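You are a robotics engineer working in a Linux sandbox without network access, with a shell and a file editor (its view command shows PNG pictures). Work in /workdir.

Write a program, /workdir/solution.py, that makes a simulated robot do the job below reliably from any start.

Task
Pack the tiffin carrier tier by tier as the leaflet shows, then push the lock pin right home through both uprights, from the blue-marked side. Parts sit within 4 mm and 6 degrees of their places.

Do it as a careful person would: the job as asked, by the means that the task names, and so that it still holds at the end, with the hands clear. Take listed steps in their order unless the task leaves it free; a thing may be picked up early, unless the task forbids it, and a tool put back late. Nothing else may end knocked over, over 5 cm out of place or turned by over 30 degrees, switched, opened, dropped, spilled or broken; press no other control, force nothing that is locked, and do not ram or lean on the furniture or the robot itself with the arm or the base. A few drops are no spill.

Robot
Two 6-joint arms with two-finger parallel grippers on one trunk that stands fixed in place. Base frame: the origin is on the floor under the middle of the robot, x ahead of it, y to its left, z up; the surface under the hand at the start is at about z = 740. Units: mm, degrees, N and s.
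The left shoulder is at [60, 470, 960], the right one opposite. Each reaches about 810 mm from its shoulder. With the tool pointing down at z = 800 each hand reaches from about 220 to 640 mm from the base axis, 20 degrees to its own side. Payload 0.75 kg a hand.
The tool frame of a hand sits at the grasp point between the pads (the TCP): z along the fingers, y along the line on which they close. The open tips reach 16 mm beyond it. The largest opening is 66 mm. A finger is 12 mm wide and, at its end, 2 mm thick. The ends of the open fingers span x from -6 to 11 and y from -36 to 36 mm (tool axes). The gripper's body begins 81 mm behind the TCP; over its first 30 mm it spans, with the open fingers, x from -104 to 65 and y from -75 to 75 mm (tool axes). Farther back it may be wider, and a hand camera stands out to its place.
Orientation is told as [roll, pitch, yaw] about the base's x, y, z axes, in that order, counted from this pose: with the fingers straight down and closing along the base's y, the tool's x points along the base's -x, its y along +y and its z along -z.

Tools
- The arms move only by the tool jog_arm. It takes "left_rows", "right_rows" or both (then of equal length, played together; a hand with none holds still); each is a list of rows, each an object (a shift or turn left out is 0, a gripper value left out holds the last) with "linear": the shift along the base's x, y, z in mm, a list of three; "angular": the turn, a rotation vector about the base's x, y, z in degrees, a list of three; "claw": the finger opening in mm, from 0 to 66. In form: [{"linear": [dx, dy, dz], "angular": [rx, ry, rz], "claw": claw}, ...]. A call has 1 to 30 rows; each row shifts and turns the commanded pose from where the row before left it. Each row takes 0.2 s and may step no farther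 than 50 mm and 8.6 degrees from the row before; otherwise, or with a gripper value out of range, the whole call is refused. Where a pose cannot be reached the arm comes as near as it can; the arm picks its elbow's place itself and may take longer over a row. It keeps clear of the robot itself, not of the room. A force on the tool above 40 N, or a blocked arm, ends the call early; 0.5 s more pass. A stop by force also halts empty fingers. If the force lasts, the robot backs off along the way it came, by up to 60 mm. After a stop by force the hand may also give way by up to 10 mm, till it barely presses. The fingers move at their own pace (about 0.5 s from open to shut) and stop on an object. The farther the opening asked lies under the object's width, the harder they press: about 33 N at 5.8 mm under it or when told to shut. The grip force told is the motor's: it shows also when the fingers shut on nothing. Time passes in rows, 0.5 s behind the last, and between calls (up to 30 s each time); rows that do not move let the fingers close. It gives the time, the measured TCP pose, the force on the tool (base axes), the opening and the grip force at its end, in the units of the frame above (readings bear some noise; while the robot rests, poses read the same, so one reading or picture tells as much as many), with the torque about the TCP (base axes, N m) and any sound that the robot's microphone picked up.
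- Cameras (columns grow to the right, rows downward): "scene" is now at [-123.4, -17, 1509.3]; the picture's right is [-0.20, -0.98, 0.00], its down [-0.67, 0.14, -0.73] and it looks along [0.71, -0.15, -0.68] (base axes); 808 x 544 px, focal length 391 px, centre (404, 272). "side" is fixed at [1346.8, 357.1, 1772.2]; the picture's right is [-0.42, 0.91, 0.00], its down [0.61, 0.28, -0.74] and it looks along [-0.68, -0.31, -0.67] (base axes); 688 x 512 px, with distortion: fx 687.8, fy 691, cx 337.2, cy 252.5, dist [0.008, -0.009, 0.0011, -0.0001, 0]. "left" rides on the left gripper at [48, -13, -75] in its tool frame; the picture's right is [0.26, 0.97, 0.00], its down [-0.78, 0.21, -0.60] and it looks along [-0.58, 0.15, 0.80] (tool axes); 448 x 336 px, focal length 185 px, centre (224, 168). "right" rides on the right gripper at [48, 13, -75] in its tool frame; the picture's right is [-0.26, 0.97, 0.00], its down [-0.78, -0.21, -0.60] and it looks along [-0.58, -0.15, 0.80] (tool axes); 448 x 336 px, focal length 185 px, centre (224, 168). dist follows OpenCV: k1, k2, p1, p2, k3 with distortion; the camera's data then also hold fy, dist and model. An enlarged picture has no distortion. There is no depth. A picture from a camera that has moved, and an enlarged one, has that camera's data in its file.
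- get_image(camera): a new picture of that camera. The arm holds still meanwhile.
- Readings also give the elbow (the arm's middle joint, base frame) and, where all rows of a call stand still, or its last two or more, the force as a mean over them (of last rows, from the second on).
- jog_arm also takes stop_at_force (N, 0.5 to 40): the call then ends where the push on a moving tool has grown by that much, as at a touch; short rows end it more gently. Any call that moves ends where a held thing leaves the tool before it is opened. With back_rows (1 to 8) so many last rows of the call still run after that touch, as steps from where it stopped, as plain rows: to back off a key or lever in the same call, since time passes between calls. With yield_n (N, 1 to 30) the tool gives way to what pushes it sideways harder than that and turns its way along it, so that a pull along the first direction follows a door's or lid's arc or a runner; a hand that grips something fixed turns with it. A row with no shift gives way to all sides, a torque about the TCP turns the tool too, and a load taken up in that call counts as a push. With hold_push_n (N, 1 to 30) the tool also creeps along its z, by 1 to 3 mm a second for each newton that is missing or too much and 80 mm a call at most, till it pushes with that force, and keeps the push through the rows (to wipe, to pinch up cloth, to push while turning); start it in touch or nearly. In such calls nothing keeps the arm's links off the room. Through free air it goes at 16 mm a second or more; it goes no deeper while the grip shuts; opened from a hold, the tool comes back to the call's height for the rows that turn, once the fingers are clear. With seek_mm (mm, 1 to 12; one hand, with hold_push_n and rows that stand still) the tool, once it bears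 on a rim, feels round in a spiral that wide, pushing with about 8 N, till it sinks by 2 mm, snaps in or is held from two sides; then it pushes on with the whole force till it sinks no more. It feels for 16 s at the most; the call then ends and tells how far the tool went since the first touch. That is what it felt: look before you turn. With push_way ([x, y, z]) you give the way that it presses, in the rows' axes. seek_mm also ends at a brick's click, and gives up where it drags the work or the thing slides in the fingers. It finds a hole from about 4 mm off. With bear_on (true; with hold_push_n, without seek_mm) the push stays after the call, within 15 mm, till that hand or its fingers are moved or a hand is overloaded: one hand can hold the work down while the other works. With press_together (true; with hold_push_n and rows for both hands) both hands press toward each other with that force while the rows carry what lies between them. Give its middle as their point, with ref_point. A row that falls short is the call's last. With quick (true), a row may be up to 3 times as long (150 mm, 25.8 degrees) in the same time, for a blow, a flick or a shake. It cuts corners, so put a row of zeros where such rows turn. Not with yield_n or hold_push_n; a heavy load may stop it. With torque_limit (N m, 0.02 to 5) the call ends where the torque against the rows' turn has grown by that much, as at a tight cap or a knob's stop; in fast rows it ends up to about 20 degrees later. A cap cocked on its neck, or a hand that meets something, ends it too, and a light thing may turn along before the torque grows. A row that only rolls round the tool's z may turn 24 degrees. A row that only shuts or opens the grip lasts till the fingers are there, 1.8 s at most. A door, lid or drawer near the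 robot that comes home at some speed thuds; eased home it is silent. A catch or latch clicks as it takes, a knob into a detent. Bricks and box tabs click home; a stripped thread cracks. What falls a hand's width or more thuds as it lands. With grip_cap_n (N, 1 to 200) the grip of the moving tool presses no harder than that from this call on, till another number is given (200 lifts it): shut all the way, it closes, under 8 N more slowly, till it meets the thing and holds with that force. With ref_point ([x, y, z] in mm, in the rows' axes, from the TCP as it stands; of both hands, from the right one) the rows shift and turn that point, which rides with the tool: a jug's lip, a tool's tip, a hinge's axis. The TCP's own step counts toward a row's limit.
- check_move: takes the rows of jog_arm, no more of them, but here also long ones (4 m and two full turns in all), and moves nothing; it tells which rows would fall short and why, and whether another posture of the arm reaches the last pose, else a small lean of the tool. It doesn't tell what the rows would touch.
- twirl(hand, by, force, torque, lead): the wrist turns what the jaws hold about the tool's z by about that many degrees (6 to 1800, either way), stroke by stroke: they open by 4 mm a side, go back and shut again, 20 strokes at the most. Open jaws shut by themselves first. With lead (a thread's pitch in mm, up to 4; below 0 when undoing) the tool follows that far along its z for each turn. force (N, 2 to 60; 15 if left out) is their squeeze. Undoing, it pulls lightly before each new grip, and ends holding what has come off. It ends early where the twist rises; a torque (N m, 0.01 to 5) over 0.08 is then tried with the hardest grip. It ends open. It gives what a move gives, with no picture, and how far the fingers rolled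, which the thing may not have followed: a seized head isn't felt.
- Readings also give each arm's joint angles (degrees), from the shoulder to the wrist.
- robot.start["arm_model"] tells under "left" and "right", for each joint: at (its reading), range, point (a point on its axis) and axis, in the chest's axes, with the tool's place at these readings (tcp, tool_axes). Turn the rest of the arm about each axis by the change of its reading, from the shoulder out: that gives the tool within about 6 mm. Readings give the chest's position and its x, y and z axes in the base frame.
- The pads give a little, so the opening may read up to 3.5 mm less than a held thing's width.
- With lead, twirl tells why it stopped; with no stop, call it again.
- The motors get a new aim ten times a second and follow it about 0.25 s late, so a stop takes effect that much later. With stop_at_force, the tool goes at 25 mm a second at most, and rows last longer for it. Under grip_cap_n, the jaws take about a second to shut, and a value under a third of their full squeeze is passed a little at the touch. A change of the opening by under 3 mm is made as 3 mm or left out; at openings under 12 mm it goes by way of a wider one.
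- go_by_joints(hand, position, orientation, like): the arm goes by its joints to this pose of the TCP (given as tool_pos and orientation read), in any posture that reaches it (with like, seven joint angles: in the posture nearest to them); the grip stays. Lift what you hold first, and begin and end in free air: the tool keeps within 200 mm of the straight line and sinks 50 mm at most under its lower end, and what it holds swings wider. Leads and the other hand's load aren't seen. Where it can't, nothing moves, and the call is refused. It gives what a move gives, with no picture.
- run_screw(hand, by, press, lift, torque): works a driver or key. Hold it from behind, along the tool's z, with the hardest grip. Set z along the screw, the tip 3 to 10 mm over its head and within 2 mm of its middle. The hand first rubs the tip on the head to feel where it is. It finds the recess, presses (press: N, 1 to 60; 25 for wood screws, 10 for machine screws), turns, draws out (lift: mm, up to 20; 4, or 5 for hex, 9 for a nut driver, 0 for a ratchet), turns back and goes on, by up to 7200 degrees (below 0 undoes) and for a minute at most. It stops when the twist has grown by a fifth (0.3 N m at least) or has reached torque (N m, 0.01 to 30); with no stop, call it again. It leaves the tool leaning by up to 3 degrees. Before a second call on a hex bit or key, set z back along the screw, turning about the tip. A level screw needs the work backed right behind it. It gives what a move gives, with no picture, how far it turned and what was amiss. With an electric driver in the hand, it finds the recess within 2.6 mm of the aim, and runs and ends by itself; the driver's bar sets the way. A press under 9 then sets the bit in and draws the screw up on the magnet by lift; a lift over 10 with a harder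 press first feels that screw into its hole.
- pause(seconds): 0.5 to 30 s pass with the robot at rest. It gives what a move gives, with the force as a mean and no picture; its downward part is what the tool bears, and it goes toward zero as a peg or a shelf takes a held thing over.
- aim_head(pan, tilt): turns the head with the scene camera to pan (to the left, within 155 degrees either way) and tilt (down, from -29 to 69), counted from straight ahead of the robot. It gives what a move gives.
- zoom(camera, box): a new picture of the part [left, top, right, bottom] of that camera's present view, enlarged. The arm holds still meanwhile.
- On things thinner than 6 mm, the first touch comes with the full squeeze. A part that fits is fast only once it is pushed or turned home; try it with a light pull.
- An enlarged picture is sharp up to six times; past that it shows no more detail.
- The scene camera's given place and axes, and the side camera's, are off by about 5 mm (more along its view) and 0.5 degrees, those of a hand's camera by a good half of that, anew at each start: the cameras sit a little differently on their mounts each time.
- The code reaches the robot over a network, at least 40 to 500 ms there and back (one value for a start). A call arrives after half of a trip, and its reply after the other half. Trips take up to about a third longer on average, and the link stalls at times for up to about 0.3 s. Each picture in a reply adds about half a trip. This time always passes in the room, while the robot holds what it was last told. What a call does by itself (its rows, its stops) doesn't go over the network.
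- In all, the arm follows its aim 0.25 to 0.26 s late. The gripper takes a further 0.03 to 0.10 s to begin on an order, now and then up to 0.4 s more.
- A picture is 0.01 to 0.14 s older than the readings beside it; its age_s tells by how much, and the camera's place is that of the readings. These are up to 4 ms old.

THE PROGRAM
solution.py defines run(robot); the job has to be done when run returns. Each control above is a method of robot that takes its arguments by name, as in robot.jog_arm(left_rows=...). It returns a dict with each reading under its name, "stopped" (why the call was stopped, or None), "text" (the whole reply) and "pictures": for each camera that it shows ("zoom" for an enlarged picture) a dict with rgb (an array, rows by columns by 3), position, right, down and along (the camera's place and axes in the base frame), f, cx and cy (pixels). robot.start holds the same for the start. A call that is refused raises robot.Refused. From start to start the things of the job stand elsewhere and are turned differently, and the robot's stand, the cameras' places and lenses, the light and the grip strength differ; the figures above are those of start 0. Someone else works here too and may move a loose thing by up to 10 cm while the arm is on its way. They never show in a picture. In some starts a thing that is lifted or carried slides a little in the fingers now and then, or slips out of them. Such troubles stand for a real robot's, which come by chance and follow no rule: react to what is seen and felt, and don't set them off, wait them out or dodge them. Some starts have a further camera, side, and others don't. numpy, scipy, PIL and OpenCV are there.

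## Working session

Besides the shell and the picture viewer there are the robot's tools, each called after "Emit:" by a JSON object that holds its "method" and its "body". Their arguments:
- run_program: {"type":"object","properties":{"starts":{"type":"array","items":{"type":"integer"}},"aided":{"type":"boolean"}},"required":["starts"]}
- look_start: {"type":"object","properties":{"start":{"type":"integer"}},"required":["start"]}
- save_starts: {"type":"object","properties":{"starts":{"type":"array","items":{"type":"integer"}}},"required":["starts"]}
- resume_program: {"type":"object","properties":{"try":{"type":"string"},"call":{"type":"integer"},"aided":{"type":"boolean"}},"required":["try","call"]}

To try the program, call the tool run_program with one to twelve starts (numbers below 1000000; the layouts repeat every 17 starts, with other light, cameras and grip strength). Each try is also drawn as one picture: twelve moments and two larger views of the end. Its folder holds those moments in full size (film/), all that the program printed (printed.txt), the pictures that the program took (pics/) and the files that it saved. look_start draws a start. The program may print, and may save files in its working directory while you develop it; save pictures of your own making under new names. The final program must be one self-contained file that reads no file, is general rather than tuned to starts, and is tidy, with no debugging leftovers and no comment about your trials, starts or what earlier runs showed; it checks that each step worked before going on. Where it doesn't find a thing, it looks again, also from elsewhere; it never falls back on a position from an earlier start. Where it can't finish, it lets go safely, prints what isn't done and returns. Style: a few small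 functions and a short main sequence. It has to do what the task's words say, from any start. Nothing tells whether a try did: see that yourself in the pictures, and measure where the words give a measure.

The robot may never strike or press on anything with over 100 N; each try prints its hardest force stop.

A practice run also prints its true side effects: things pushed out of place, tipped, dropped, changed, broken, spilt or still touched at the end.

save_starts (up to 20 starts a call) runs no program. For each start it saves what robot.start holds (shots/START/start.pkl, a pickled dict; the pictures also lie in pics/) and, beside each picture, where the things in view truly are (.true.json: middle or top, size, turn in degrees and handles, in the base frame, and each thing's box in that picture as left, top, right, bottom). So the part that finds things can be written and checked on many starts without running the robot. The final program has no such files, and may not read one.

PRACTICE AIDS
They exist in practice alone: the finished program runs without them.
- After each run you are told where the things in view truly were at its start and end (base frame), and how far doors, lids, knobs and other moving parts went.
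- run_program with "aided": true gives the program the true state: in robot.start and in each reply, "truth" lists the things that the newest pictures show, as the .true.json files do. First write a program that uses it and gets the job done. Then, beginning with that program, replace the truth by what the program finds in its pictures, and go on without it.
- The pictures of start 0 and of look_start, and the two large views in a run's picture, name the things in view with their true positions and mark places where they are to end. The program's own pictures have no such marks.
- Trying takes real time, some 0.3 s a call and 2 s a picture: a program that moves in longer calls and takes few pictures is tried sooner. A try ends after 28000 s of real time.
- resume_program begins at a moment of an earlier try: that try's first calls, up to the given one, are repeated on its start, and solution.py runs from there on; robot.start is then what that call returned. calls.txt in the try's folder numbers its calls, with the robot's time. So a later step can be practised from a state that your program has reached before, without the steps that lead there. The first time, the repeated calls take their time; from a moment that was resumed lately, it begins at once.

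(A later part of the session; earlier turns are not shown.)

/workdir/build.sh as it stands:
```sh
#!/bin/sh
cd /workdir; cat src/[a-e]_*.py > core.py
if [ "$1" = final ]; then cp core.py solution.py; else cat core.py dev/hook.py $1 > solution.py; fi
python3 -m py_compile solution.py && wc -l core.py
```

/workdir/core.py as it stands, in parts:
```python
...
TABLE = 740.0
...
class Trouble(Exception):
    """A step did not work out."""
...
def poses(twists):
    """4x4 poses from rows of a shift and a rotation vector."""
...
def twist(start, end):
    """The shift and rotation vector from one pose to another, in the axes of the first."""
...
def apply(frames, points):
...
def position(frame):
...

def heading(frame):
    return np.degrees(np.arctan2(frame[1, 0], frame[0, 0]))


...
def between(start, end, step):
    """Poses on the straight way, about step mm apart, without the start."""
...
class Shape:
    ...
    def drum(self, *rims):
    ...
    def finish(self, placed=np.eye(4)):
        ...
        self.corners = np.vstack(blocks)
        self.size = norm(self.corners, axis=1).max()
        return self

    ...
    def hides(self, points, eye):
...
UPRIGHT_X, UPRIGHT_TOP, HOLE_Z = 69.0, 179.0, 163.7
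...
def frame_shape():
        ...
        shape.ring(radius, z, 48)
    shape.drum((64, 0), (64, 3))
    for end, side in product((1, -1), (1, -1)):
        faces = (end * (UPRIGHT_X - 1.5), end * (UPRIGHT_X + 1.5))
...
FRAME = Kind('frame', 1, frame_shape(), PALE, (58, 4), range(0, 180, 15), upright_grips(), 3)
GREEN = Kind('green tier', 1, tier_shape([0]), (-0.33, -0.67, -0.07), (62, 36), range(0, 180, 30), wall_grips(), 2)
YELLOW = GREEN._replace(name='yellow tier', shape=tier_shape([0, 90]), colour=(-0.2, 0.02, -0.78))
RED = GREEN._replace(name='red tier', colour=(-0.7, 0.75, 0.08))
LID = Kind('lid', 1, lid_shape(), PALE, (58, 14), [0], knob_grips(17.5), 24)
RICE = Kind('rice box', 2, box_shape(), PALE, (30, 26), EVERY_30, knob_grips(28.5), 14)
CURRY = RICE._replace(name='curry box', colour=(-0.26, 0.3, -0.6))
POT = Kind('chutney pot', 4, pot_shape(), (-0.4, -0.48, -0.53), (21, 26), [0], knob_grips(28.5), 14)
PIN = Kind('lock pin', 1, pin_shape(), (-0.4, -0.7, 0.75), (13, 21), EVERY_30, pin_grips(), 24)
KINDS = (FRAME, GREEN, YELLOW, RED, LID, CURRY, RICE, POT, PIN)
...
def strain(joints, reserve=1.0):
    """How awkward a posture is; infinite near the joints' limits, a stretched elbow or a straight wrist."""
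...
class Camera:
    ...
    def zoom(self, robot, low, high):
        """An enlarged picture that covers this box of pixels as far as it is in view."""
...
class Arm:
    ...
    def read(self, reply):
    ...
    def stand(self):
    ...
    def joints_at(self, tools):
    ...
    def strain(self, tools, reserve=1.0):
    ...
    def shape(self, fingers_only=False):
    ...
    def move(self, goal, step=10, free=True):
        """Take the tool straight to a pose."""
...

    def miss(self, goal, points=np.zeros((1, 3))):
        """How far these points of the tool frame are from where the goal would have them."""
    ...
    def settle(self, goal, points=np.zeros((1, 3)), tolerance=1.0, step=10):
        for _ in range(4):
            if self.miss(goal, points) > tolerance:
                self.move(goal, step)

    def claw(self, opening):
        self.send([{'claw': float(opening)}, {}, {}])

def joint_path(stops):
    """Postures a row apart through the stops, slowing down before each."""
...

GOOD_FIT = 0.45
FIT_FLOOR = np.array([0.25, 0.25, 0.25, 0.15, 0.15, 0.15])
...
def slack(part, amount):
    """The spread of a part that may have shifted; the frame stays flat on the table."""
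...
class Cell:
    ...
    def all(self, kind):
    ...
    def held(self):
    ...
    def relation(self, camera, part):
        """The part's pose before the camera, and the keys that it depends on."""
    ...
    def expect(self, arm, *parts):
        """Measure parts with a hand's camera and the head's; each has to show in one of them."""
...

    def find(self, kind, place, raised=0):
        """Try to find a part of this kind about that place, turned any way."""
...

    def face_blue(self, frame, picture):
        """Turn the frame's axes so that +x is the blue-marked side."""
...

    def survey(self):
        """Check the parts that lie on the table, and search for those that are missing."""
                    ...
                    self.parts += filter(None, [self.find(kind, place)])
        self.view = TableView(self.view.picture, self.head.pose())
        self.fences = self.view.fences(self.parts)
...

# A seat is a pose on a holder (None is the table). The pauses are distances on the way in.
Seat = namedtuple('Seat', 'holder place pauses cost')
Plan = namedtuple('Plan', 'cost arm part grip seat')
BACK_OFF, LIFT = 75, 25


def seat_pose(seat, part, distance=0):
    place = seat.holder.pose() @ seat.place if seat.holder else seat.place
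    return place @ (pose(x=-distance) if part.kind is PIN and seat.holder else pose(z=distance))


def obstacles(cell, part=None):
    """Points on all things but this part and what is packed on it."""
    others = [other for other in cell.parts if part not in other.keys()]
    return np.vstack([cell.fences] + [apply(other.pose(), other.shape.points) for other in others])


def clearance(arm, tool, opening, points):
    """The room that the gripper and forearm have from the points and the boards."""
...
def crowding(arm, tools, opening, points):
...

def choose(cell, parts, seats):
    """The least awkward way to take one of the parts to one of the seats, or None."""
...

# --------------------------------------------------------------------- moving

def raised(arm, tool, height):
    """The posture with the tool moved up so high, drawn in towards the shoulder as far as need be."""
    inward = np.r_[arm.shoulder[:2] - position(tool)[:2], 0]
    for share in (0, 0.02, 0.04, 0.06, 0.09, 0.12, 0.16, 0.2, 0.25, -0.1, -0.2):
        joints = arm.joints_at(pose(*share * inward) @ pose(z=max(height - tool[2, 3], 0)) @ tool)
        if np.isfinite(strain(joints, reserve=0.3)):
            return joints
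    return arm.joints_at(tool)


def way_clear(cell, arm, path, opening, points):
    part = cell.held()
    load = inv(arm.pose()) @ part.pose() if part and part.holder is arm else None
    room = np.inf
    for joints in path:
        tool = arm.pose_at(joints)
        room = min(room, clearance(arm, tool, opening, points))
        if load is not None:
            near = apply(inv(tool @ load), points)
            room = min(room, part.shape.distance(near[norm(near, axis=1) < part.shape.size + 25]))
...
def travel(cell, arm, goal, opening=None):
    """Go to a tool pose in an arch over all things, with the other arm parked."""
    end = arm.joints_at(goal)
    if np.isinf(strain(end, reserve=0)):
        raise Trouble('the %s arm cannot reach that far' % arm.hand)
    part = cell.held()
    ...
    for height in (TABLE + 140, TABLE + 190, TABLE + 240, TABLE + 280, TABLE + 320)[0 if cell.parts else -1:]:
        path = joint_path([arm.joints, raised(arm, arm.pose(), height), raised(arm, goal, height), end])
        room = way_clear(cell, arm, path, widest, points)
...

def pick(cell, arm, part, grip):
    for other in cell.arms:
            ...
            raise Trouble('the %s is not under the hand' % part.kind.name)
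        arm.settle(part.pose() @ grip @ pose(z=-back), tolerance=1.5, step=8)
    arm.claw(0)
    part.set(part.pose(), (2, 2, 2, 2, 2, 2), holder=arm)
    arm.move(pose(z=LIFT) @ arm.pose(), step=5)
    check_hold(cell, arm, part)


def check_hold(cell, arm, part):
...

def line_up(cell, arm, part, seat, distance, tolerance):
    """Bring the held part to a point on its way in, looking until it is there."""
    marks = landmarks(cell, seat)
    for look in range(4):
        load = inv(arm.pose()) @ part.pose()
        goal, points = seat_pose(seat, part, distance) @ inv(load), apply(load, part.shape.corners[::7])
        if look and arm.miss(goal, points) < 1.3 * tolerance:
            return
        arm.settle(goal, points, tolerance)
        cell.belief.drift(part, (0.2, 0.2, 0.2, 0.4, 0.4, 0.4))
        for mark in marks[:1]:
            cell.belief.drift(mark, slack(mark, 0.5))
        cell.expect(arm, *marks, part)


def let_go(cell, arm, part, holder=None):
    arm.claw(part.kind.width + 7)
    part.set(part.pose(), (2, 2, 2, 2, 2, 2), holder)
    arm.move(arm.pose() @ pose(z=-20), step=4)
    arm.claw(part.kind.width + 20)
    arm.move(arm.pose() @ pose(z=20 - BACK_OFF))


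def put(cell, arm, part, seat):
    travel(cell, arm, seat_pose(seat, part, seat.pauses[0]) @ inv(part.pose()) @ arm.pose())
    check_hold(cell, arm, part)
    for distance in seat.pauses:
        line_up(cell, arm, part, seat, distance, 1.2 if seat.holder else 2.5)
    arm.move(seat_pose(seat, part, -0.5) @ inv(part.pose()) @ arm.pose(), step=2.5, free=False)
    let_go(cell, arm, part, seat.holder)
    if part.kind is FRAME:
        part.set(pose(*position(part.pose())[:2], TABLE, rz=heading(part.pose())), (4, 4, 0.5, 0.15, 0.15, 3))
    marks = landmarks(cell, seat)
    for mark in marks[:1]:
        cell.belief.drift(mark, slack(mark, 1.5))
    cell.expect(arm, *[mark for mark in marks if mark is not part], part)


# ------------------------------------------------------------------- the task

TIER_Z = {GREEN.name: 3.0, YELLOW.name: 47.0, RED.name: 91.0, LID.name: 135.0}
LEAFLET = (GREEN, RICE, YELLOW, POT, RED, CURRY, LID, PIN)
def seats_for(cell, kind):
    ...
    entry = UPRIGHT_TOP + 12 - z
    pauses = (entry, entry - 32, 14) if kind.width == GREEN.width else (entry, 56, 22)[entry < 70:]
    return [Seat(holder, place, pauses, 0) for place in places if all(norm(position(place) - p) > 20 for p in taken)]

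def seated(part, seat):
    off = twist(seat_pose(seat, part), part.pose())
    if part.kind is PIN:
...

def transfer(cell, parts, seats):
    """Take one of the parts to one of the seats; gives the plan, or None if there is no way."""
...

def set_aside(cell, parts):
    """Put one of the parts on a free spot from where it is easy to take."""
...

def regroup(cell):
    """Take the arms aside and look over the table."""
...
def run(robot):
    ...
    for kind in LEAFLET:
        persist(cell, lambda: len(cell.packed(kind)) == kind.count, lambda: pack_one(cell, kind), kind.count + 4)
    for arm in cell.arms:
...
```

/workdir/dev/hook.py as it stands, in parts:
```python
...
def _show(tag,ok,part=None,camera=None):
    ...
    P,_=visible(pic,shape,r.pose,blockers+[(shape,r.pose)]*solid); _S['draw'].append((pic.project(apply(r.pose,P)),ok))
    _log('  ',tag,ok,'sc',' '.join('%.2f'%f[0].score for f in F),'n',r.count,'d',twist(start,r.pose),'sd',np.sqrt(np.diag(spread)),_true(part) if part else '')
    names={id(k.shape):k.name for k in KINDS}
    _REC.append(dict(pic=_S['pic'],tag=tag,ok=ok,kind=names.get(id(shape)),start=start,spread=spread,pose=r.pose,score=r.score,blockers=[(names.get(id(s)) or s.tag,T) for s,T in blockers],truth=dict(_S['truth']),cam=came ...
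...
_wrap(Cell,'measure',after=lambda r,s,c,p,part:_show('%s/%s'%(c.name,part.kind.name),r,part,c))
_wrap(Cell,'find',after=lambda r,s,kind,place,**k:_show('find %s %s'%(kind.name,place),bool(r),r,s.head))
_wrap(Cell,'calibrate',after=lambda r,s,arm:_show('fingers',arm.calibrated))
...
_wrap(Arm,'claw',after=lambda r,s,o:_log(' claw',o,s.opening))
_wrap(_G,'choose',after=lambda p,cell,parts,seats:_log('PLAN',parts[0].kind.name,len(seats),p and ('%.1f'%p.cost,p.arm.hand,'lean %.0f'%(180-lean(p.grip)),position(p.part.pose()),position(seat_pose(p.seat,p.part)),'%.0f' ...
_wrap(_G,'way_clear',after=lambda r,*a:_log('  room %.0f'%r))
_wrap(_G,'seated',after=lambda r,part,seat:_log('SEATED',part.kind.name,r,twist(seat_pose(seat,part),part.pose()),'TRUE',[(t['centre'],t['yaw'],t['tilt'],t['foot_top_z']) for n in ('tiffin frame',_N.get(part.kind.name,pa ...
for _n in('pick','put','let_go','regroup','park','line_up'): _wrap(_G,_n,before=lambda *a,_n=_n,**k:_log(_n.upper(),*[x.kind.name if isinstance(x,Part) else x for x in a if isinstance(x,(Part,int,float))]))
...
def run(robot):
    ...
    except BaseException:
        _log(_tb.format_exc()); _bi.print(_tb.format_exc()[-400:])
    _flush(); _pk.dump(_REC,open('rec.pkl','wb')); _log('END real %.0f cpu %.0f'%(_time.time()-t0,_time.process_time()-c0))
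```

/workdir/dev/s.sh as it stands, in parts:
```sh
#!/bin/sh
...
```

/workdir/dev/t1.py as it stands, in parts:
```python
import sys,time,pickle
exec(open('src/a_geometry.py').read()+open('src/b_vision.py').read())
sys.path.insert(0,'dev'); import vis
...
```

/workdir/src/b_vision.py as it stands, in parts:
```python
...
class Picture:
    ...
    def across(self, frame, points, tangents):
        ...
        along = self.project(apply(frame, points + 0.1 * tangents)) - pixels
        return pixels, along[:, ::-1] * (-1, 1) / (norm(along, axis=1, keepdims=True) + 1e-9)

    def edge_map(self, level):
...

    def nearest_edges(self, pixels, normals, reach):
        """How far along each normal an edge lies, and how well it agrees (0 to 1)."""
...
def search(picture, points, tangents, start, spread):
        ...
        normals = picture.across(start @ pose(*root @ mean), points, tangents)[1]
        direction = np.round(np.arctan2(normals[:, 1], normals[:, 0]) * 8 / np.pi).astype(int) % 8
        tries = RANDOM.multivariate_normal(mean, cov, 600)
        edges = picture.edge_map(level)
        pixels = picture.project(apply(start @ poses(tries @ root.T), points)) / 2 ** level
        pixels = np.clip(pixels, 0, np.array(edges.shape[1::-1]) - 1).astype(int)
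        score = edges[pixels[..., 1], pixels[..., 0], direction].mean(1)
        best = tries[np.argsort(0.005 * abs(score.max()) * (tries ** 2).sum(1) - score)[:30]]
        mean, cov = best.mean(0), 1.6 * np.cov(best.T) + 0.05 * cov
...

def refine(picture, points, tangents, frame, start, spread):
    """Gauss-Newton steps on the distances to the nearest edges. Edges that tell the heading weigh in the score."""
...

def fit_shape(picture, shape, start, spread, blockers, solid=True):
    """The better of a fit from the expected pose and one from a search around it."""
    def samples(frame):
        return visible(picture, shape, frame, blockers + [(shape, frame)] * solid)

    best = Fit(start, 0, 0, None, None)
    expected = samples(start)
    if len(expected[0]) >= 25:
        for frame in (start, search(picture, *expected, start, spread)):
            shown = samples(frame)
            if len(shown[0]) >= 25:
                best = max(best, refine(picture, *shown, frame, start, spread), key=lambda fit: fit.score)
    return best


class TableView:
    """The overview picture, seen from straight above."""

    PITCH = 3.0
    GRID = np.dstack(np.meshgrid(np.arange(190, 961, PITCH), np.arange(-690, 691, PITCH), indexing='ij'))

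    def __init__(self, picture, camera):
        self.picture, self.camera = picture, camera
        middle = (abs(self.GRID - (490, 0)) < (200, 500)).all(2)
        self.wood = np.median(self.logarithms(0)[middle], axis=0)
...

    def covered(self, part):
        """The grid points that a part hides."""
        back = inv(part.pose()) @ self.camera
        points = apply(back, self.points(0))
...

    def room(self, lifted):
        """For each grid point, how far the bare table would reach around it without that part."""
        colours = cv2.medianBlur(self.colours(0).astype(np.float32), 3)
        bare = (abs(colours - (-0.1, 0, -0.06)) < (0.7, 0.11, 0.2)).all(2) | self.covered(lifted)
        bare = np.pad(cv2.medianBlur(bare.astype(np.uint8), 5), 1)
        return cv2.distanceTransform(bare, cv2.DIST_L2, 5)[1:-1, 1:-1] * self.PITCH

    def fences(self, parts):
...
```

```bash
cd /workdir && python3 - <<'E'
def sub(p,pairs):
    s=open(p).read()
    for a,b in pairs:
        assert s.count(a)==1,(p,a[:60],s.count(a)); s=s.replace(a,b)
    open(p,'w').write(s)
def block(p,start,end,new):
    s=open(p).read(); i=s.index(start); j=s.index(end,i) if end else len(s); open(p,'w').write(s[:i]+new+s[j:])
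open('/workdir/dev/ed.py','w').write('''def sub(p,pairs):
    p='/workdir/'+p; s=open(p).read()
    for a,b in pairs:
        assert s.count(a)==1,(p,a[:60],s.count(a)); s=s.replace(a,b)
    open(p,'w').write(s)
def block(p,start,end,new):
    p='/workdir/'+p; s=open(p).read(); assert s.count(start)==1,(start,s.count(start)); i=s.index(start); j=s.index(end,i+1) if end else len(s); open(p,'w').write(s[:i]+new+s[j:])
''')
E
cd dev && python3 - <<'E'
from ed import *
V='src/b_vision.py'
sub(V,[("""        return pixels, along[:, ::-1] * (-1, 1) / (norm(along, axis=1, keepdims=True) + 1e-9)
""","""        return pixels, along[..., ::-1] * (-1, 1) / (norm(along, axis=-1, keepdims=True) + 1e-9)
"""),
("""    def nearest_edges(self""","""    def evidence(self, pixels, normals, level):
        edges = self.edge_map(level)
        pixels = np.clip(pixels / 2 ** level, 0, np.array(edges.shape[1::-1]) - 1).astype(int)
        direction = np.round(np.arctan2(normals[..., 1], normals[..., 0]) * 8 / np.pi).astype(int) % 8
        return edges[pixels[..., 1], pixels[..., 0], direction].mean(-1)

    def nearest_edges(self"""),
("""        direction = np.round(np.arctan2(normals[:, 1], normals[:, 0]) * 8 / np.pi).astype(int) % 8
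        tries = RANDOM.multivariate_normal(mean, cov, 600)
        edges = picture.edge_map(level)
        pixels = picture.project(apply(start @ poses(tries @ root.T), points)) / 2 ** level
        pixels = np.clip(pixels, 0, np.array(edges.shape[1::-1]) - 1).astype(int)
        score = edges[pixels[..., 1], pixels[..., 0], direction].mean(1)
""","""        tries = RANDOM.multivariate_normal(mean, cov, 600)
        score = picture.evidence(picture.project(apply(start @ poses(tries @ root.T), points)), normals, level)
"""),
("""def refine(picture""","""def spin(picture, points, tangents, start, reach):
    \"\"\"The pose turned about its own z, within reach, so that most samples lie on edges.\"\"\"
    frames = start @ poses(np.arange(-reach, reach, 0.7)[:, None] * np.eye(6)[5])
    return frames[picture.evidence(*picture.across(frames, points, tangents), 1).argmax()]


def refine(picture""")])
block(V,'def fit_shape(','class TableView','''def fit_shape(picture, shape, start, spread, blockers, solid=True):
    """The best of the fits from the expected pose, from a search around it and from a sweep of the heading."""
    def samples(frame):
        return visible(picture, shape, frame, blockers + [(shape, frame)] * solid)

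    def better(fit, frame):
        shown = samples(frame)
        other = refine(picture, *shown, frame, start, spread) if len(shown[0]) >= 25 else fit
        return other if other.score > fit.score else fit

    best = better(Fit(start, 0, 0, None, None), start)
    if best.count and (best.score < 0.7 or np.trace(spread) > 12):
        best = better(best, search(picture, *samples(start), start, spread))
    if best.count and spread[5, 5] > 9 and len(samples(best.pose)[0]):
        best = better(best, spin(picture, *samples(best.pose), best.pose, 3 * np.sqrt(spread[5, 5])))
    return best


''')
sub(V,[('''    def room(self, lifted):
        """For each grid point, how far the bare table would reach around it without that part."""
        colours = cv2.medianBlur(self.colours(0).astype(np.float32), 3)
        bare = (abs(colours - (-0.1, 0, -0.06)) < (0.7, 0.11, 0.2)).all(2) | self.covered(lifted)
''','''    def room(self, lifted):
        """For each grid point, how far the bare table would reach around it without these parts."""
        colours = cv2.medianBlur(self.colours(0).astype(np.float32), 3)
        bare = (abs(colours - (-0.1, 0, -0.06)) < (0.7, 0.11, 0.2)).all(2)
        for part in lifted:
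            bare |= self.covered.get(part, False)
'''),
('''    def covered(self, part):
        """The grid points that a part hides."""
''','''    def hidden_by(self, part):
'''),
('''    def __init__(self, picture, camera):
        self.picture, self.camera = picture, camera
''','''    def __init__(self, picture, camera, parts=()):
        self.picture, self.camera = picture, camera
        self.covered = {part: self.hidden_by(part) for part in parts}
''')])
sub('src/a_geometry.py',[("""        self.size = norm(self.corners, axis=1).max()
""","""        self.size, self.radius = norm(self.corners, axis=1).max(), norm(self.corners[:, :2], axis=1).max()
"""),
("""def heading(frame):
    return np.degrees(np.arctan2(frame[1, 0], frame[0, 0]))
""","""def apart(frames, other):
    \"\"\"The level distance between poses.\"\"\"
    return norm(frames[..., :2, 3] - other[:2, 3], axis=-1)


def heading(frames):
    return np.degrees(np.arctan2(frames[..., 1, 0], frames[..., 0, 0]))
"""),
("""    shape.drum((64, 0), (64, 3))
""","""    shape.drum((64, 0), (64, 3))
""")])
A='src/c_arm.py'
block(A,'    def miss(self','    def claw(','''    def miss(self, goal, points=np.zeros((1, 3)), way=np.zeros(3)):
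        """How far these points of the tool frame are from their goal; along the way it counts little."""
        gaps = apply(self.pose(), points) - apply(goal, points)
        return norm(gaps - 0.75 * np.outer(gaps @ way, way), axis=1).max()

    def settle(self, goal, tolerance, points=np.zeros((1, 3)), way=np.zeros(3)):
        for _ in range(4):
            if self.miss(goal, points, way) > tolerance:
                self.move(goal, step=8)

''')
block(A,'def joint_path(',None,'''def joint_path(start, end):
    """Postures a row apart, slowing down towards the end."""
    count = int(1.4 * (abs(end - start) / (3.5, 3, 4, 6, 6, 7)).max()) + 1
    return end + (start - end) * np.linspace(1, 0, count + 1)[1:, None] ** 1.4
''')
C='src/d_cell.py'
sub(C,[("self.view = TableView(self.view.picture, self.head.pose())","self.view = TableView(self.view.picture, self.head.pose(), self.parts)"),
("GOOD_FIT = 0.45","GOOD_FIT = 0.5")])
block(C,'    def find(self','    def face_blue','''    def find(self, part, place):
        """Try to find the part about that place, turned any way."""
        kind = part.kind
        turn = 90 / len(kind.headings) if len(kind.headings) > 1 else 0.1
        spread = (15, 15, 0.5, 0.15, 0.15, turn) if kind is FRAME else (12, 12, 5, 6, 6, turn)
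        z = TABLE + {FRAME.name: 0, PIN.name: 20}.get(kind.name, 5)
        middle = apply(inv(self.head.pose()), np.array([(*place, z + 0.4 * kind.shape.corners[:, 2].max())]))[0]
        pixel, half = self.head.lens.project(middle), (kind.shape.size + 40) * self.head.lens.focal / middle[2]
        picture = self.head.zoom(self.robot, pixel - half * 0.8, pixel + half * 0.8)
        fits = []
        for angle in kind.headings:
            part.set(pose(*place, z, rz=angle), spread)
            fits.append(self.fit(self.head, picture, part))
        fit = max(fits, key=lambda fit: fit.score)
        if fit.score < GOOD_FIT + 0.05:
            return False
        found = self.head.pose() @ fit.pose
        part.set(pose(*position(found)[:2], z, rz=heading(found)), spread)
        self.belief.update(*self.relation(self.head, part), fit, FIT_FLOOR)
        if kind is FRAME:
            self.face_blue(part, picture)
        return True

''')
block(C,'    def survey(self',None,'''    def find_all(self, kind):
        """Try the likeliest patches of the kind's colour until none of its parts is missing."""
        part, misses = Part(kind, self.belief), 0
        for place in self.view.blobs(kind):
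            if len(self.all(kind)) == kind.count or misses == 5:
                break
            if all(apart(pose(*place), other.pose()) > other.kind.blob[0] + 12 for other in self.parts):
                if self.find(part, place):
                    self.parts.append(part)
                    part = Part(kind, self.belief)
                else:
                    misses += 1

    def survey(self):
        """Check the parts that lie on the table, and search for those that are missing."""
        for part in [part for part in self.parts if not part.holder]:
            self.belief.drift(part, slack(part, 2))
            if self.look(self.head, part) == [False]:
                self.parts = [other for other in self.parts if part not in other.keys()]
        self.view = TableView(Picture(self.robot.get_image(camera='scene')['pictures']['scene']), self.head.pose())
        for kind in KINDS:
            self.find_all(kind)
        self.view = TableView(self.view.picture, self.head.pose(), self.parts)
        self.fences = self.view.fences(self.parts)
''')
T='src/e_task.py'
block(T,'# A seat is a pose','def clearance(','''# A seat is a pose on a holder (None is the table). The pauses are distances on the way in.
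Seat = namedtuple('Seat', 'holder place pauses cost')
Plan = namedtuple('Plan', 'cost arm part grip seat')
BACK_OFF, LIFT = 75, 25


def seat_pose(seat, part, distance=0):
    place = seat.holder.pose() @ seat.place if seat.holder else seat.place
    return place @ (pose(x=-distance) if part.kind is PIN and seat.holder else pose(z=distance))


def obstacles(cell, *ignored):
    """Points on all things but these parts and what is packed on them."""
    others = [other for other in cell.parts if not set(ignored) & set(other.keys())]
    return np.vstack([cell.fences] + [apply(other.pose(), other.shape.points) for other in others])


''')
block(T,'def choose(','# --------------------------------------------------------------------- moving','''def taking_strain(arm, tools):
    lifted, backed = pose(z=LIFT) @ tools, tools @ pose(z=-BACK_OFF)
    return np.maximum(arm.strain(tools), arm.strain(lifted)) + 0.2 * arm.strain(backed)


def options(arm, part, seats, taking):
    """All plans within this arm's reach; their cost leaves out the room around the hand."""
    in_hand = taking and part.holder is arm
    grips, costs = map(np.array, zip(*([(inv(part.pose()) @ arm.pose(), 0)] if in_hand else part.kind.grips)))
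    if taking and not in_hand:
        costs = costs + taking_strain(arm, part.pose() @ grips)
    grips, costs = grips[np.isfinite(costs)], costs[np.isfinite(costs)]
    if not seats or not len(grips):
        return []
    costs = costs[:, None] + [seat.cost for seat in seats]
    for share in (0, 1):
        ends = np.array([seat_pose(seat, part, seat.pauses[0] * share) for seat in seats])
        costs = costs + arm.strain(ends @ grips[:, None], reserve=0.4 if in_hand else 1) / 2
    return [Plan(costs[g, s], arm, part, grips[g], seats[s]) for g, s in np.argwhere(np.isfinite(costs))]


def choose(cell, parts, seats, arms=None, taking=True):
    """The least awkward way to take one of the parts to one of the seats, or None."""
    plans = [plan for part in parts for arm in arms or ([part.holder] if part is cell.held() else cell.arms)
             for plan in options(arm, part, seats, taking)]
    best, known = None, {}
    points = {part: obstacles(cell, part) for part in parts}
    for plan in sorted(plans, key=lambda plan: plan.cost)[:6000]:
        if best and plan.cost > best.cost - 0.1:
            break
        cost, arm, part, grip, seat = plan
        if taking and part.holder is not arm:
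            key = arm, part, grip.tobytes()
            if key not in known:
                way = [part.pose() @ grip @ pose(z=-back) for back in (0, 30, BACK_OFF)]
                known[key] = crowding(arm, way, part.kind.width + 16, points[part])
            cost += known[key]
        if cost < (best.cost if best else np.inf):
            way = [seat_pose(seat, part, distance) @ grip for distance in np.linspace(0, seat.pauses[0], 5)]
            way += [way[0] @ pose(z=-back) for back in (30, BACK_OFF)]
            cost += crowding(arm, way, part.kind.width + 7, points[part])
        if cost < (best.cost if best else np.inf):
            best = plan._replace(cost=cost)
    return best


def table_seats(cell, part, cost, movable=()):
    """Free places on the bare table, with any heading, the cheapest first."""
    room = cell.view.room([part, *movable])[::4, ::4] - part.shape.radius
    others = obstacles(cell, part, *movable)[:, :2]
    seats = []
    for place, free in zip(TableView.GRID[::4, ::4][room > 3], room[room > 3]):
        gap = min(free, norm(others - place, axis=1).min(initial=np.inf) - 8 - part.shape.radius)
        if gap > 3:
            frames = poses([(*place, TABLE, 0, 0, angle) for angle in range(-180, 180, 15)])
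            costs = cost(frames) + (max(20 - gap, 0) / 10) ** 2
            seats += [Seat(None, frame, (LIFT,), total) for frame, total in zip(frames, costs) if total < np.inf]
    seats.sort(key=lambda seat: seat.cost)
    return seats[:100] + seats[100::len(seats) // 600 + 1]


def frame_cost(cell, frames):
    """How hard packing is with the frame here: both arms have to reach it, the right one its blue side."""
    left, right = (apart(frames, arm.stand()) for arm in cell.arms)
    turned = abs((heading(frames) + 115 + 180) % 360 - 180)
    excess = np.maximum([(left - 570) / 20, (right - 530) / 25, (turned - 15) / 12], 0)
    return (excess ** 2).sum(0)


''')
block(T,'def raised(arm','def way_clear','''def raised(arm, tool, height):
    """The tool pose moved up so high, drawn in towards the shoulder as far as need be."""
    inward = np.r_[arm.shoulder[:2] - position(tool)[:2], 0]
    for share in (0, 0.02, 0.04, 0.06, 0.09, 0.12, 0.16, 0.2, 0.25, -0.1, -0.2):
        high = pose(*share * inward) @ pose(z=max(height - tool[2, 3], 0)) @ tool
        if np.isfinite(arm.strain(high, reserve=0.3)):
            return high
    return tool


def arch(arm, goal, height):
    """Postures that go straight up, across at that height, and straight down to the goal."""
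    up, over = raised(arm, arm.pose(), height), raised(arm, goal, height)
    path = np.vstack([arm.joints_at(between(arm.pose(), up, 20)), joint_path(*arm.joints_at(np.array([up, over]))),
                      arm.joints_at(between(over, goal, 20))])
    return path[np.isfinite(path).all(1)]


''')
sub(T,[("""    end = arm.joints_at(goal)
    if np.isinf(strain(end, reserve=0)):
""","""    if np.isinf(arm.strain(goal, reserve=0)):
"""),
("joint_path([arm.joints, raised(arm, arm.pose(), height), raised(arm, goal, height), end])","arch(arm, goal, height)"),
("""        arm.settle(part.pose() @ grip @ pose(z=-back), tolerance=1.5, step=8)
    arm.claw(0)
    part.set(part.pose(), (2, 2, 2, 2, 2, 2), holder=arm)
    arm.move(pose(z=LIFT) @ arm.pose(), step=5)
    check_hold(cell, arm, part)
""","""        arm.settle(part.pose() @ grip @ pose(z=-back), tolerance=3 if back else 1.7)
    lift = TABLE + UPRIGHT_TOP + 12 - part.pose()[2, 3] if in_frame(cell, part) else LIFT
    arm.claw(0)
    part.set(part.pose(), (2, 2, 2, 2, 2, 2), holder=arm)
    arm.move(pose(z=lift) @ arm.pose(), step=5)
    check_hold(cell, arm, part)
"""),
("""def pick(cell""","""def in_frame(cell, part):
    return any(apart(part.pose(), frame.pose()) < 60 for frame in cell.all(FRAME) if frame is not part)


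def pick(cell""")])
block(T,'def line_up(','def let_go(','''def line_up(cell, arm, part, seat, distance, tolerance):
    """Bring the held part to a point on its way in, looking until it is there."""
    marks = landmarks(cell, seat)
    for look in range(4):
        load, place = inv(arm.pose()) @ part.pose(), seat_pose(seat, part, distance)
        goal, points = place @ inv(load), apply(load, part.shape.corners[::7])
        way = position(seat_pose(seat, part, distance + 1)) - position(place)
        if look and arm.miss(goal, points, way) < 1.3 * tolerance:
            return
        arm.settle(goal, tolerance, points, way)
        cell.belief.drift(part, (0.2, 0.2, 0.2, 0.4, 0.4, 0.4))
        for mark in marks[:1]:
            cell.belief.drift(mark, slack(mark, 0.5))
        cell.expect(arm, *marks, part)


def seated(part, seat, tolerance=2.5):
    off = twist(seat_pose(seat, part), part.pose())
    if part.kind is PIN:
        return abs(off[0]) < tolerance and norm(off[1:3]) < 4 and norm(off[4:]) < 2.5
    turned = abs(off[5]) if len(part.kind.headings) > 1 else 0
    return norm(off[:2]) < 3.3 and abs(off[2]) < tolerance and norm(off[3:5]) < 3 and turned < 5


def press_home(cell, arm, part, seat):
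    """Go the last stretch, and draw back for another go if the part does not get there."""
    marks = landmarks(cell, seat)
    for last_go in (False, False, True):
        line_up(cell, arm, part, seat, seat.pauses[-1], 1.2 if marks else 3)
        arm.move(seat_pose(seat, part, -2) @ inv(part.pose()) @ arm.pose(), step=2.5, free=False)
        if not marks:
            return
        cell.belief.drift(part, (1, 1, 1, 1.5, 1.5, 1.5))
        cell.belief.drift(marks[0], slack(marks[0], 1))
        cell.expect(arm, *marks, part)
        if last_go or seated(part, seat, tolerance=3.5):
            return
        way = position(seat_pose(seat, part, seat.pauses[-1])) - position(seat_pose(seat, part))
        arm.move(pose(*way / 2) @ arm.pose(), step=4, free=False)


''')
sub(T,[("""    for distance in seat.pauses:
        line_up(cell, arm, part, seat, distance, 1.2 if seat.holder else 2.5)
    arm.move(seat_pose(seat, part, -0.5) @ inv(part.pose()) @ arm.pose(), step=2.5, free=False)
""","""    for distance in seat.pauses[:-1]:
        line_up(cell, arm, part, seat, distance, 1.5 if part.kind is PIN else 2)
    press_home(cell, arm, part, seat)
"""),
("TIER_Z = {GREEN.name: 3.0, YELLOW.name: 47.0, RED.name: 91.0, LID.name: 135.0}","TIER_Z = {GREEN.name: 4.0, YELLOW.name: 48.0, RED.name: 92.0, LID.name: 136.0}"),
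("pauses = (entry, entry - 32, 14) if kind.width == GREEN.width else (entry, 56, 22)[entry < 70:]","pauses = (entry, entry - 20, 14) if kind.width == GREEN.width else (entry, 22)")])
block(T,'''def seated(part, seat):
''','def transfer(','')
block(T,'def set_aside(','def regroup(','''def set_aside(cell, parts, cost):
    """Put one of the parts on the free spot of the table that costs least."""
    for part in parts:
        if transfer(cell, [part], table_seats(cell, part, cost)):
            return
    raise Trouble('there is no way to move the %s' % parts[0].kind.name)


def place_frame(cell):
    """One step towards having the empty frame where it is easy to pack. True when it can stay."""
    def in_way(frames):
        return np.array([apart(frames, part.pose()) < 90 + part.shape.radius for part in small])

    if not cell.all(FRAME):
        raise Trouble('the frame is not in sight')
    frame, right = cell.all(FRAME)[0], cell.arms[1]
    small = cell.all(RICE) + cell.all(CURRY) + cell.all(POT)
    now = np.inf if frame.holder else frame_cost(cell, frame.pose())
    seats = table_seats(cell, frame, lambda frames: frame_cost(cell, frames) + 1.5 * in_way(frames).sum(0), small)
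    if seats and seats[0].cost < now - 2 and in_way(seats[0].place).any() and not frame.holder:
        set_aside(cell, [part for part, blocks in zip(small, in_way(seats[0].place)) if blocks],
                  lambda frames: np.where(apart(frames, seats[0].place) > 220,
                                          ((apart(frames, right.stand()) - 420) / 60) ** 2, np.inf))
        return False
    seats = table_seats(cell, frame, lambda frames: frame_cost(cell, frames))
    return not transfer(cell, [frame], [seat for seat in seats if seat.cost < now - 2])


def hand_on(cell, parts, seats):
    """Set a part down where one of the arms can take it in a grip that suits a seat."""
    plans = [plan for arm in cell.arms for plan in [choose(cell, parts[:1], seats, [arm], taking=False)] if plan]
    if not plans:
        raise Trouble('the place of the %s is out of reach' % parts[0].kind.name)
    frame = cell.all(FRAME)[0]
    set_aside(cell, parts, lambda frames: np.where(apart(frames, frame.pose()) < 150, np.inf, np.min(
        [plan.cost + taking_strain(plan.arm, frames @ plan.grip) for plan in plans], axis=0)))


def pack_one(cell, kind):
    loose = [part for part in cell.all(kind) if not part.holder]
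    parts = [cell.held()] if cell.held() else [part for part in loose if in_frame(cell, part)] or loose
    if not parts:
        raise Trouble('no %s is in sight' % kind.name)
    seats = seats_for(cell, kind)
    plan = transfer(cell, parts, seats)
    if not plan:
        hand_on(cell, [cell.held()] if cell.held() else parts, seats)
    elif not seated(plan.part, plan.seat):
        plan.part.set(plan.part.pose(), (1, 1, 1, 1, 1, 1))
        raise Trouble('the %s is not seated' % kind.name)


''')
sub(T,[("for _ in range(4):\n        try:\n            if place_frame","for _ in range(8):\n        try:\n            if place_frame"),("kind.count + 4)","2 * kind.count + 3)")])
sub('dev/hook.py',[("_wrap(Cell,'find',after=lambda r,s,kind,place,**k:_show('find %s %s'%(kind.name,place),bool(r),r,s.head))","_wrap(Cell,'find',after=lambda r,s,part,place,**k:_show('find %s %s'%(part.kind.name,place),bool(r),part if r else None,s.head))"),
("lambda p,cell,parts,seats:","lambda p,cell,parts,seats,*a,**k:"),("lambda r,part,seat:_log('SEATED'","lambda r,part,seat,**k:_log('SEATED'"),
("'sc',' '.join('%.2f'%f[0].score for f in F)","'sc',' '.join('%.2f'%x for x in sorted([f[0].score for f in F])[::-1][:3])"),
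(",'sd',np.sqrt(np.diag(spread))",""),("_bi.print(_tb.format_exc()[-400:])","_bi.print(_tb.format_exc()[-120:])"),
("names={id(k.shape):k.name for k in KINDS}","names={id(k.shape):k.name for k in KINDS}")])
E
cd .. && ./build.sh && python3 -m pyflakes core.py 2>&1 | head
```

```text
1337 core.py
python3.13: No module named pyflakes
```

Emit:
{"method": "run_program", "body": {"starts": [9,0], "aided": true}}

```text
start 9: the program ran to its end; ended at 602 s after 431 calls; force stops 0; side effects: none; picture: runs/015_start9/film.png
truly, at the start (base frame, mm): tiffin frame middle [453.0, -14.0, 829.0], turned 13.0 degrees; green tier middle [351.0, 189.0, 773.0], turned 43.0 degrees; rice box middle [563.0, -181.0, 766.0], turned 141.0 degrees; rice box middle [537.0, -369.0, 766.0], turned -87.0 degrees; yellow tier middle [355.0, 335.0, 773.0], turned -47.0 degrees; chutney pot middle [697.0, -396.0, 757.0], turned 24.0 degrees; chutney pot middle [375.0, -272.0, 766.0], turned -87.0 degrees; chutney pot middle [378.0, -344.0, 766.0], turned -87.0 degrees; chutney pot middle [378.0, -205.0, 766.0], turned 65.0 degrees; red tier middle [501.0, 331.0, 773.0], turned 43.0 degrees; curry box middle [450.0, -235.0, 766.0], turned -87.0 degrees; curry box middle [330.0, -503.0, 757.0], turned -175.0 degrees; tiffin lid middle [497.0, 184.0, 762.0], turned -92.0 degrees; lock pin middle [312.0, -313.0, 761.0], turned 95.0 degrees; pot board middle [424.0, -305.0, 750.0], turned -87.0 degrees; tier board middle [426.0, 260.0, 744.0], turned -92.0 degrees
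truly, at the end (base frame, mm): tiffin frame middle [305.0, -57.0, 829.0], turned -110.0 degrees; green tier middle [305.0, -58.0, 768.0], turned -110.0 degrees; rice box middle [568.0, -185.0, 765.0], turned 133.0 degrees; rice box middle [332.0, -70.0, 767.0], turned -111.0 degrees; yellow tier middle [355.0, 335.0, 773.0], turned -47.0 degrees; chutney pot middle [697.0, -396.0, 757.0], turned 24.0 degrees; chutney pot middle [375.0, -272.0, 766.0], turned -87.0 degrees; chutney pot middle [378.0, -344.0, 766.0], turned -87.0 degrees; chutney pot middle [378.0, -205.0, 766.0], turned 65.0 degrees; red tier middle [501.0, 331.0, 773.0], turned 43.0 degrees; curry box middle [448.0, -235.0, 766.0], turned -89.0 degrees; curry box middle [330.0, -503.0, 757.0], turned -175.0 degrees; tiffin lid middle [497.0, 184.0, 762.0], turned -92.0 degrees; lock pin middle [312.0, -313.0, 761.0], turned 93.0 degrees
165 Looking again: the right arm was stopped: stopped in row 10 (right hand): the held thing left the tool; the commanded pose is now the measured one
208 Looking again: the rice box is not seated
251 Looking again: the rice box is not seated
308 Looking again: the rice box is not seated
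351 Looking again: the rice box is not seated
377 Looking again: the right arm was stopped: stopped in row 6 (right hand): the held thing left the tool; the commanded pose is now the measured one
410 Looking again: the right arm was stopped: stopped in row 4 (right hand): the held thing left the tool; the commanded pose is now the measured one
^^^^^^^^
  File "solution.py", line 1321, in persist
    raise Trouble('out of tries')
<run_path>.Trouble: out of tries

start 0: the program ran to its end; ended at 869 s after 461 calls; force stops 0; side effects: none; picture: runs/015_start0/film.png
truly, at the start (base frame, mm): tiffin frame middle [528.0, -103.0, 829.0], turned -121.0 degrees; green tier middle [397.0, 118.0, 773.0], turned 47.0 degrees; rice box middle [398.0, -572.0, 757.0], turned -169.0 degrees; rice box middle [584.0, -439.0, 766.0], turned -90.0 degrees; yellow tier middle [392.0, 264.0, 773.0], turned -43.0 degrees; chutney pot middle [352.0, -58.0, 757.0], turned 2.0 degrees; chutney pot middle [429.0, -345.0, 766.0], turned 83.0 degrees; chutney pot middle [427.0, -406.0, 766.0], turned -90.0 degrees; chutney pot middle [354.0, -163.0, 757.0], turned -118.0 degrees; red tier middle [538.0, 269.0, 773.0], turned 47.0 degrees; curry box middle [548.0, -328.0, 766.0], turned 169.0 degrees; curry box middle [504.0, -439.0, 766.0], turned -90.0 degrees; tiffin lid middle [609.0, 77.0, 762.0], turned -172.0 degrees; lock pin middle [363.0, -372.0, 761.0], turned 93.0 degrees; pot board middle [475.0, -370.0, 750.0], turned -90.0 degrees; tier board middle [468.0, 194.0, 744.0], turned -88.0 degrees
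truly, at the end (base frame, mm): tiffin frame middle [358.0, -42.0, 829.0], turned -106.0 degrees; green tier middle [359.0, -42.0, 768.0], turned 73.0 degrees; rice box middle [331.0, -35.0, 767.0], turned 73.0 degrees; rice box middle [387.0, -49.0, 767.0], turned -107.0 degrees; yellow tier middle [392.0, 264.0, 773.0], turned -43.0 degrees; chutney pot middle [504.0, -557.0, 757.0], turned -73.0 degrees; chutney pot middle [429.0, -345.0, 766.0], turned 83.0 degrees; chutney pot middle [427.0, -406.0, 766.0], turned -90.0 degrees; chutney pot middle [354.0, -163.0, 757.0], turned -118.0 degrees; red tier middle [538.0, 269.0, 773.0], turned 47.0 degrees; curry box middle [548.0, -328.0, 766.0], turned 169.0 degrees; curry box middle [504.0, -439.0, 766.0], turned -90.0 degrees; tiffin lid middle [609.0, 77.0, 762.0], turned -172.0 degrees; lock pin middle [363.0, -372.0, 761.0], turned 90.0 degrees
213 Looking again: the rice box is not seated
256 Looking again: the rice box is not seated
311 Looking again: the rice box is not seated
355 Looking again: the rice box is not seated
397 Looking again: the rice box is not seated
446 Looking again: the rice box is not seated
^^^^^^^^
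  File "solution.py", line 1321, in persist
    raise Trouble('out of tries')
<run_path>.Trouble: out of tries
```

```bash
cd /workdir && dev/s.sh runs/015_start0 260 | head -24; echo; grep -nE "^(15[5-9]|16[0-9]|17[0-9]) " runs/015_start9/log.txt | cut -d: -f2- | cut -c1-190 | head -50
```

```text
 21   20 PLAN chutney pot 693 ('0.3', 'right', 'lean 0', array([348. , -57.2, 740.5]), array([ 502., -558.,  740.]), '-75', '0.3')
 32   72 PLAN chutney pot 693 ('0.3', 'right', 'lean 1', array([349.1, -58.7, 763.7]), array([ 502., -558.,  740.]), '-75', '0.3')
 65  115 PLAN frame 140 ('1.6', 'right', 'lean 0', array([ 525.4, -101.5,  739.8]), array([358., -42., 740.]), '-105', '1.3')
 75  154 PLAN frame 140 ('1.3', 'right', 'lean 1', array([ 518.9, -107.3,  752.6]), array([358., -42., 740.]), '-105', '1.3')
103  186 PLAN frame 0 None
103  186 PLAN green tier 2 ('1.3', 'left', 'lean 0', array([395.2, 119.7, 748.3]), array([360.9, -43.3, 743.9]), '74', '0.0')
114  226 PLAN green tier 2 ('1.1', 'left', 'lean 1', array([393.2, 124. , 771.4]), array([360.4, -43.2, 743.9]), '74', '0.0')
140  264 SEATED green tier True [-0.4 -1.   1.8  0.1  0.1  0.5] TRUE [([358.0, -42.0, 829.0], -106.0, 0, [740.0, 919.0]), ([359.0, -43.0, 771.0], 73.0, 1, [746.0, 796.0])]
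146  274 SEATED green tier True [ 0.2 -1.3 -0.6  0.4  0.2 -0.5] TRUE [([358.0, -42.0, 829.0], -106.0, 0, [740.0, 919.0]), ([359.0, -42.0, 768.0], 73.0, 0, [744.0, 792.0])]
146  274 PLAN rice box 2 ('1.5', 'right', 'lean 12', array([ 392.3, -565.1,  744.9]), array([331.8, -34. , 747.4]), '73', '0.0')
157  307 PLAN rice box 2 ('1.1', 'right', 'lean 13', array([ 395.1, -567.8,  767.2]), array([331.9, -34.4, 747.3]), '73', '0.0')
170  336 SEATED rice box True [-0.8  0.8  2.8  0.  -0.5  0.2] TRUE [([358.0, -42.0, 829.0], -106.0, 0, [740.0, 919.0]), ([330.0, -36.0, 767.0], 74.0, 0, [750.0, 784.0])]
176  347 SEATED rice box True [-0.3  0.1  2.2 -1.7 -0.4  0.1] TRUE [([358.0, -42.0, 829.0], -106.0, 0, [740.0, 919.0]), ([330.0, -35.0, 767.0], 73.0, 0, [750.0, 784.0])]
176  347 PLAN rice box 1 ('1.9', 'right', 'lean 0', array([ 575.6, -435.9,  752.3]), array([380.6, -49.8, 747.6]), '-107', '0.0')
186  370 PLAN rice box 1 ('2.1', 'right', 'lean 0', array([ 574.4, -436.3,  771.7]), array([380.6, -49.9, 747.6]), '-107', '0.0')
207  402 SEATED rice box True [-0.2 -0.9  2.8  0.5  0.4 -0.5] TRUE [([358.0, -42.0, 829.0], -106.0, 0, [740.0, 919.0]), ([331.0, -35.0, 767.0], 73.0, 0, [750.0, 784.0]), ([386.0, -51.0, 767.0], -108.0, 0, [750.0, 784.0])]
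213  413 SEATED rice box False [-0.4 -1.1  3.   0.5  0.6 -0.2] TRUE [([358.0, -42.0, 829.0], -106.0, 0, [740.0, 919.0]), ([331.0, -35.0, 767.0], 73.0, 0, [750.0, 784.0]), ([386.0, -50.0, 767.0], -108.0, 0, [750.0, 784.0])]
213  413 PRINT Looking again: the rice box is not seated
228  425 PLAN rice box 1 ('2.7', 'right', 'lean 12', array([378.9, -48.7, 752.4]), array([380.9, -49.6, 747.6]), '-107', '0.0')
239  468 PLAN rice box 1 ('2.0', 'right', 'lean 13', array([381.5, -50.5, 927.5]), array([380.7, -49.5, 747.7]), '-107', '0.0')
250  485 SEATED rice box True [ 0.5 -0.1  3.   0.5  0.4  0.1] TRUE [([358.0, -42.0, 829.0], -106.0, 0, [740.0, 919.0]), ([330.0, -35.0, 767.0], 73.0, 0, [750.0, 784.0]), ([386.0, -52.0, 767.0], -107.0, 0, [750.0, 784.0])]
256  495 SEATED rice box False [ 0.6 -0.5  3.   0.6  0.4  0.1] TRUE [([358.0, -42.0, 829.0], -106.0, 0, [740.0, 919.0]), ([330.0, -34.0, 767.0], 73.0, 0, [750.0, 784.0]), ([386.0, -52.0, 767.0], -107.0, 0, [750.0, 784.0])]
256  495 PRINT Looking again: the rice box is not seated
271  508 PLAN rice box 1 ('2.7', 'right', 'lean 12', array([378.7, -49.8, 752.4]), array([381.1, -49.5, 747.6]), '-107', '0.0')

155  213  move right 40 to [ 548.7 -362.1  862.5] miss [-0.4  0.8 -1.6] [ 0.  -0.   0.3] q [11. 44. 60.  2. 88. 11.] F [1.9, -1.2, 3.9]
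156  215  claw 30 30.4
157  215    right/rice box True sc 0.84 n 137 d [-0.6  3.7 -0.8  0.   0.2  0.2] err [-3.6  4.   1.4] h-0.4 l0.6/0
158  217  move right 5 to [ 542.6 -363.5  823.6] miss [ 0.1  0.5 -0.4] [ 0.1  0.3 -0.2] q [11. 47. 64.  2. 82. 10.] F [1.6, -0.7, 3.2]
159  217    right/rice box True sc 0.81 n 127 d [-0.4  0.2 -0.1 -0.2  0.2 -0. ] err [-3.5  4.1  1.4] h-0.4 l0.5/0
160  219  move right 5 to [ 535.4 -364.7  788.3] miss [ 0.  -0.  -1.5] [ 0.2  0.2 -0.1] q [11. 48. 68.  3. 76. 10.] F [2.0, 0.8, 2.3]
161  220  claw 0 13.8
162  222  move right 6 to [ 532.8 -364.1  808.7] miss [-1.7  0.1 -3.2] [-0.   0.5  0. ] q [11. 46. 68.  3. 79. 10.] F [2.4, -1.1, -6.8]
163  222    right/rice box True sc 0.78 n 123 d [-0.4  0.2 -0.4  0.7  0.3 -0.9] err [-3.2  4.4  0.9] h-0.3 l0.4/1
163  222 PLAN rice box 2 ('1.7', 'right', 'lean 13', array([ 528.8, -364.8,  771.9]), array([324.6, -65.2, 748.1]), '-110', '0.0')
163  222 PUT rice box
163  222   room 14
163  222   room 15
163  222   room 16
163  222   room 16
163  222   room 16
164  226 TEXT ['heard: thud', 'stopped in row 10 (right hand): the held thing left the tool; the commanded pose is now the measured one']
165  227 PRINT Looking again: the right arm was stopped: stopped in row 10 (right hand): the held thing left the tool; the commanded pose is now the measured one
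165  227 REGROUP
166  229  claw 24 24.0
166  229 PARK
166  229 PARK
166  229   room 155
168  237  move right 36 to [ 209.9 -600.  1090.4] miss [-0.4  0.2  0.3] [ 0.1 -0.2 -0.1] q [-42. -36. 117.   1.  89.   0.] F [5.5, -1.5, 3.3]
169  237    scene/frame True sc 0.75 n 348 d [ 0.1  0.4 -0.2 -0.  -0.  -0.5] err [-4.1  1.6  0.4] h0.6 l0.1/0
170  237    scene/yellow tier True sc 0.66 n 345 d [ 0.  0.  0. -0. -0. -0.] err [-6.2  1.9 -0.7] h0.9 l0.3/0
171  237    scene/red tier True sc 0.70 n 287 d [-0.1  0.   0.1  0.   0.   0. ] err [-4.7  3.7 -2.6] h0.8 l0.1/0
172  237    scene/lid True sc 0.80 n 168 d [-0.6 -0.1  0.3 -0.1 -0.7  0. ] err [-13.1   1.6   8.2] h0.0 l0.5/0
173  237    scene/curry box True sc 0.81 n 155 d [-0.2 -1.8 -0.3  0.2 -0.  -2. ] err [-5.3  3.6  2.9] h-0.6 l0.7/0
174  237    scene/curry box True sc 0.85 n 159 d [-0.1  0.1 -0.2  0.   0.   0. ] err [-3.2  4.   3.4] h0.4 l0.3/0
175  237    scene/rice box True sc 0.72 n 151 d [ 0.   0.1  0.1  0.2 -0.   0. ] err [-6.8  4.7  2.8] h0.4 l8.8/9
176  237    scene/chutney pot True sc 0.71 n 127 d [ 0.  -0.  -0.  -0.1 -0.   0.1] err [-0.1  1.6 -4.1] h-0.0 l0.7/0
177  237    scene/chutney pot True sc 0.74 n 127 d [ 0.2 -0.1 -0.2 -0.1 -0.1  0. ] err [ 2.2 -0.4 -6.1] h0.0 l0.4/0
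178  237    scene/chutney pot True sc 0.66 n 128 d [ 1.2 -0.6 -1.1 -0.1  0.   0. ] err [ 2.   2.5 -4.1] h-0.0 l0.6/0
179  237    scene/chutney pot True sc 0.73 n 129 d [ 0.2 -0.1 -0.2 -0.  -0.  -0. ] err [ 1.1  0.2 -6. ] h0.0 l1.0/0
```

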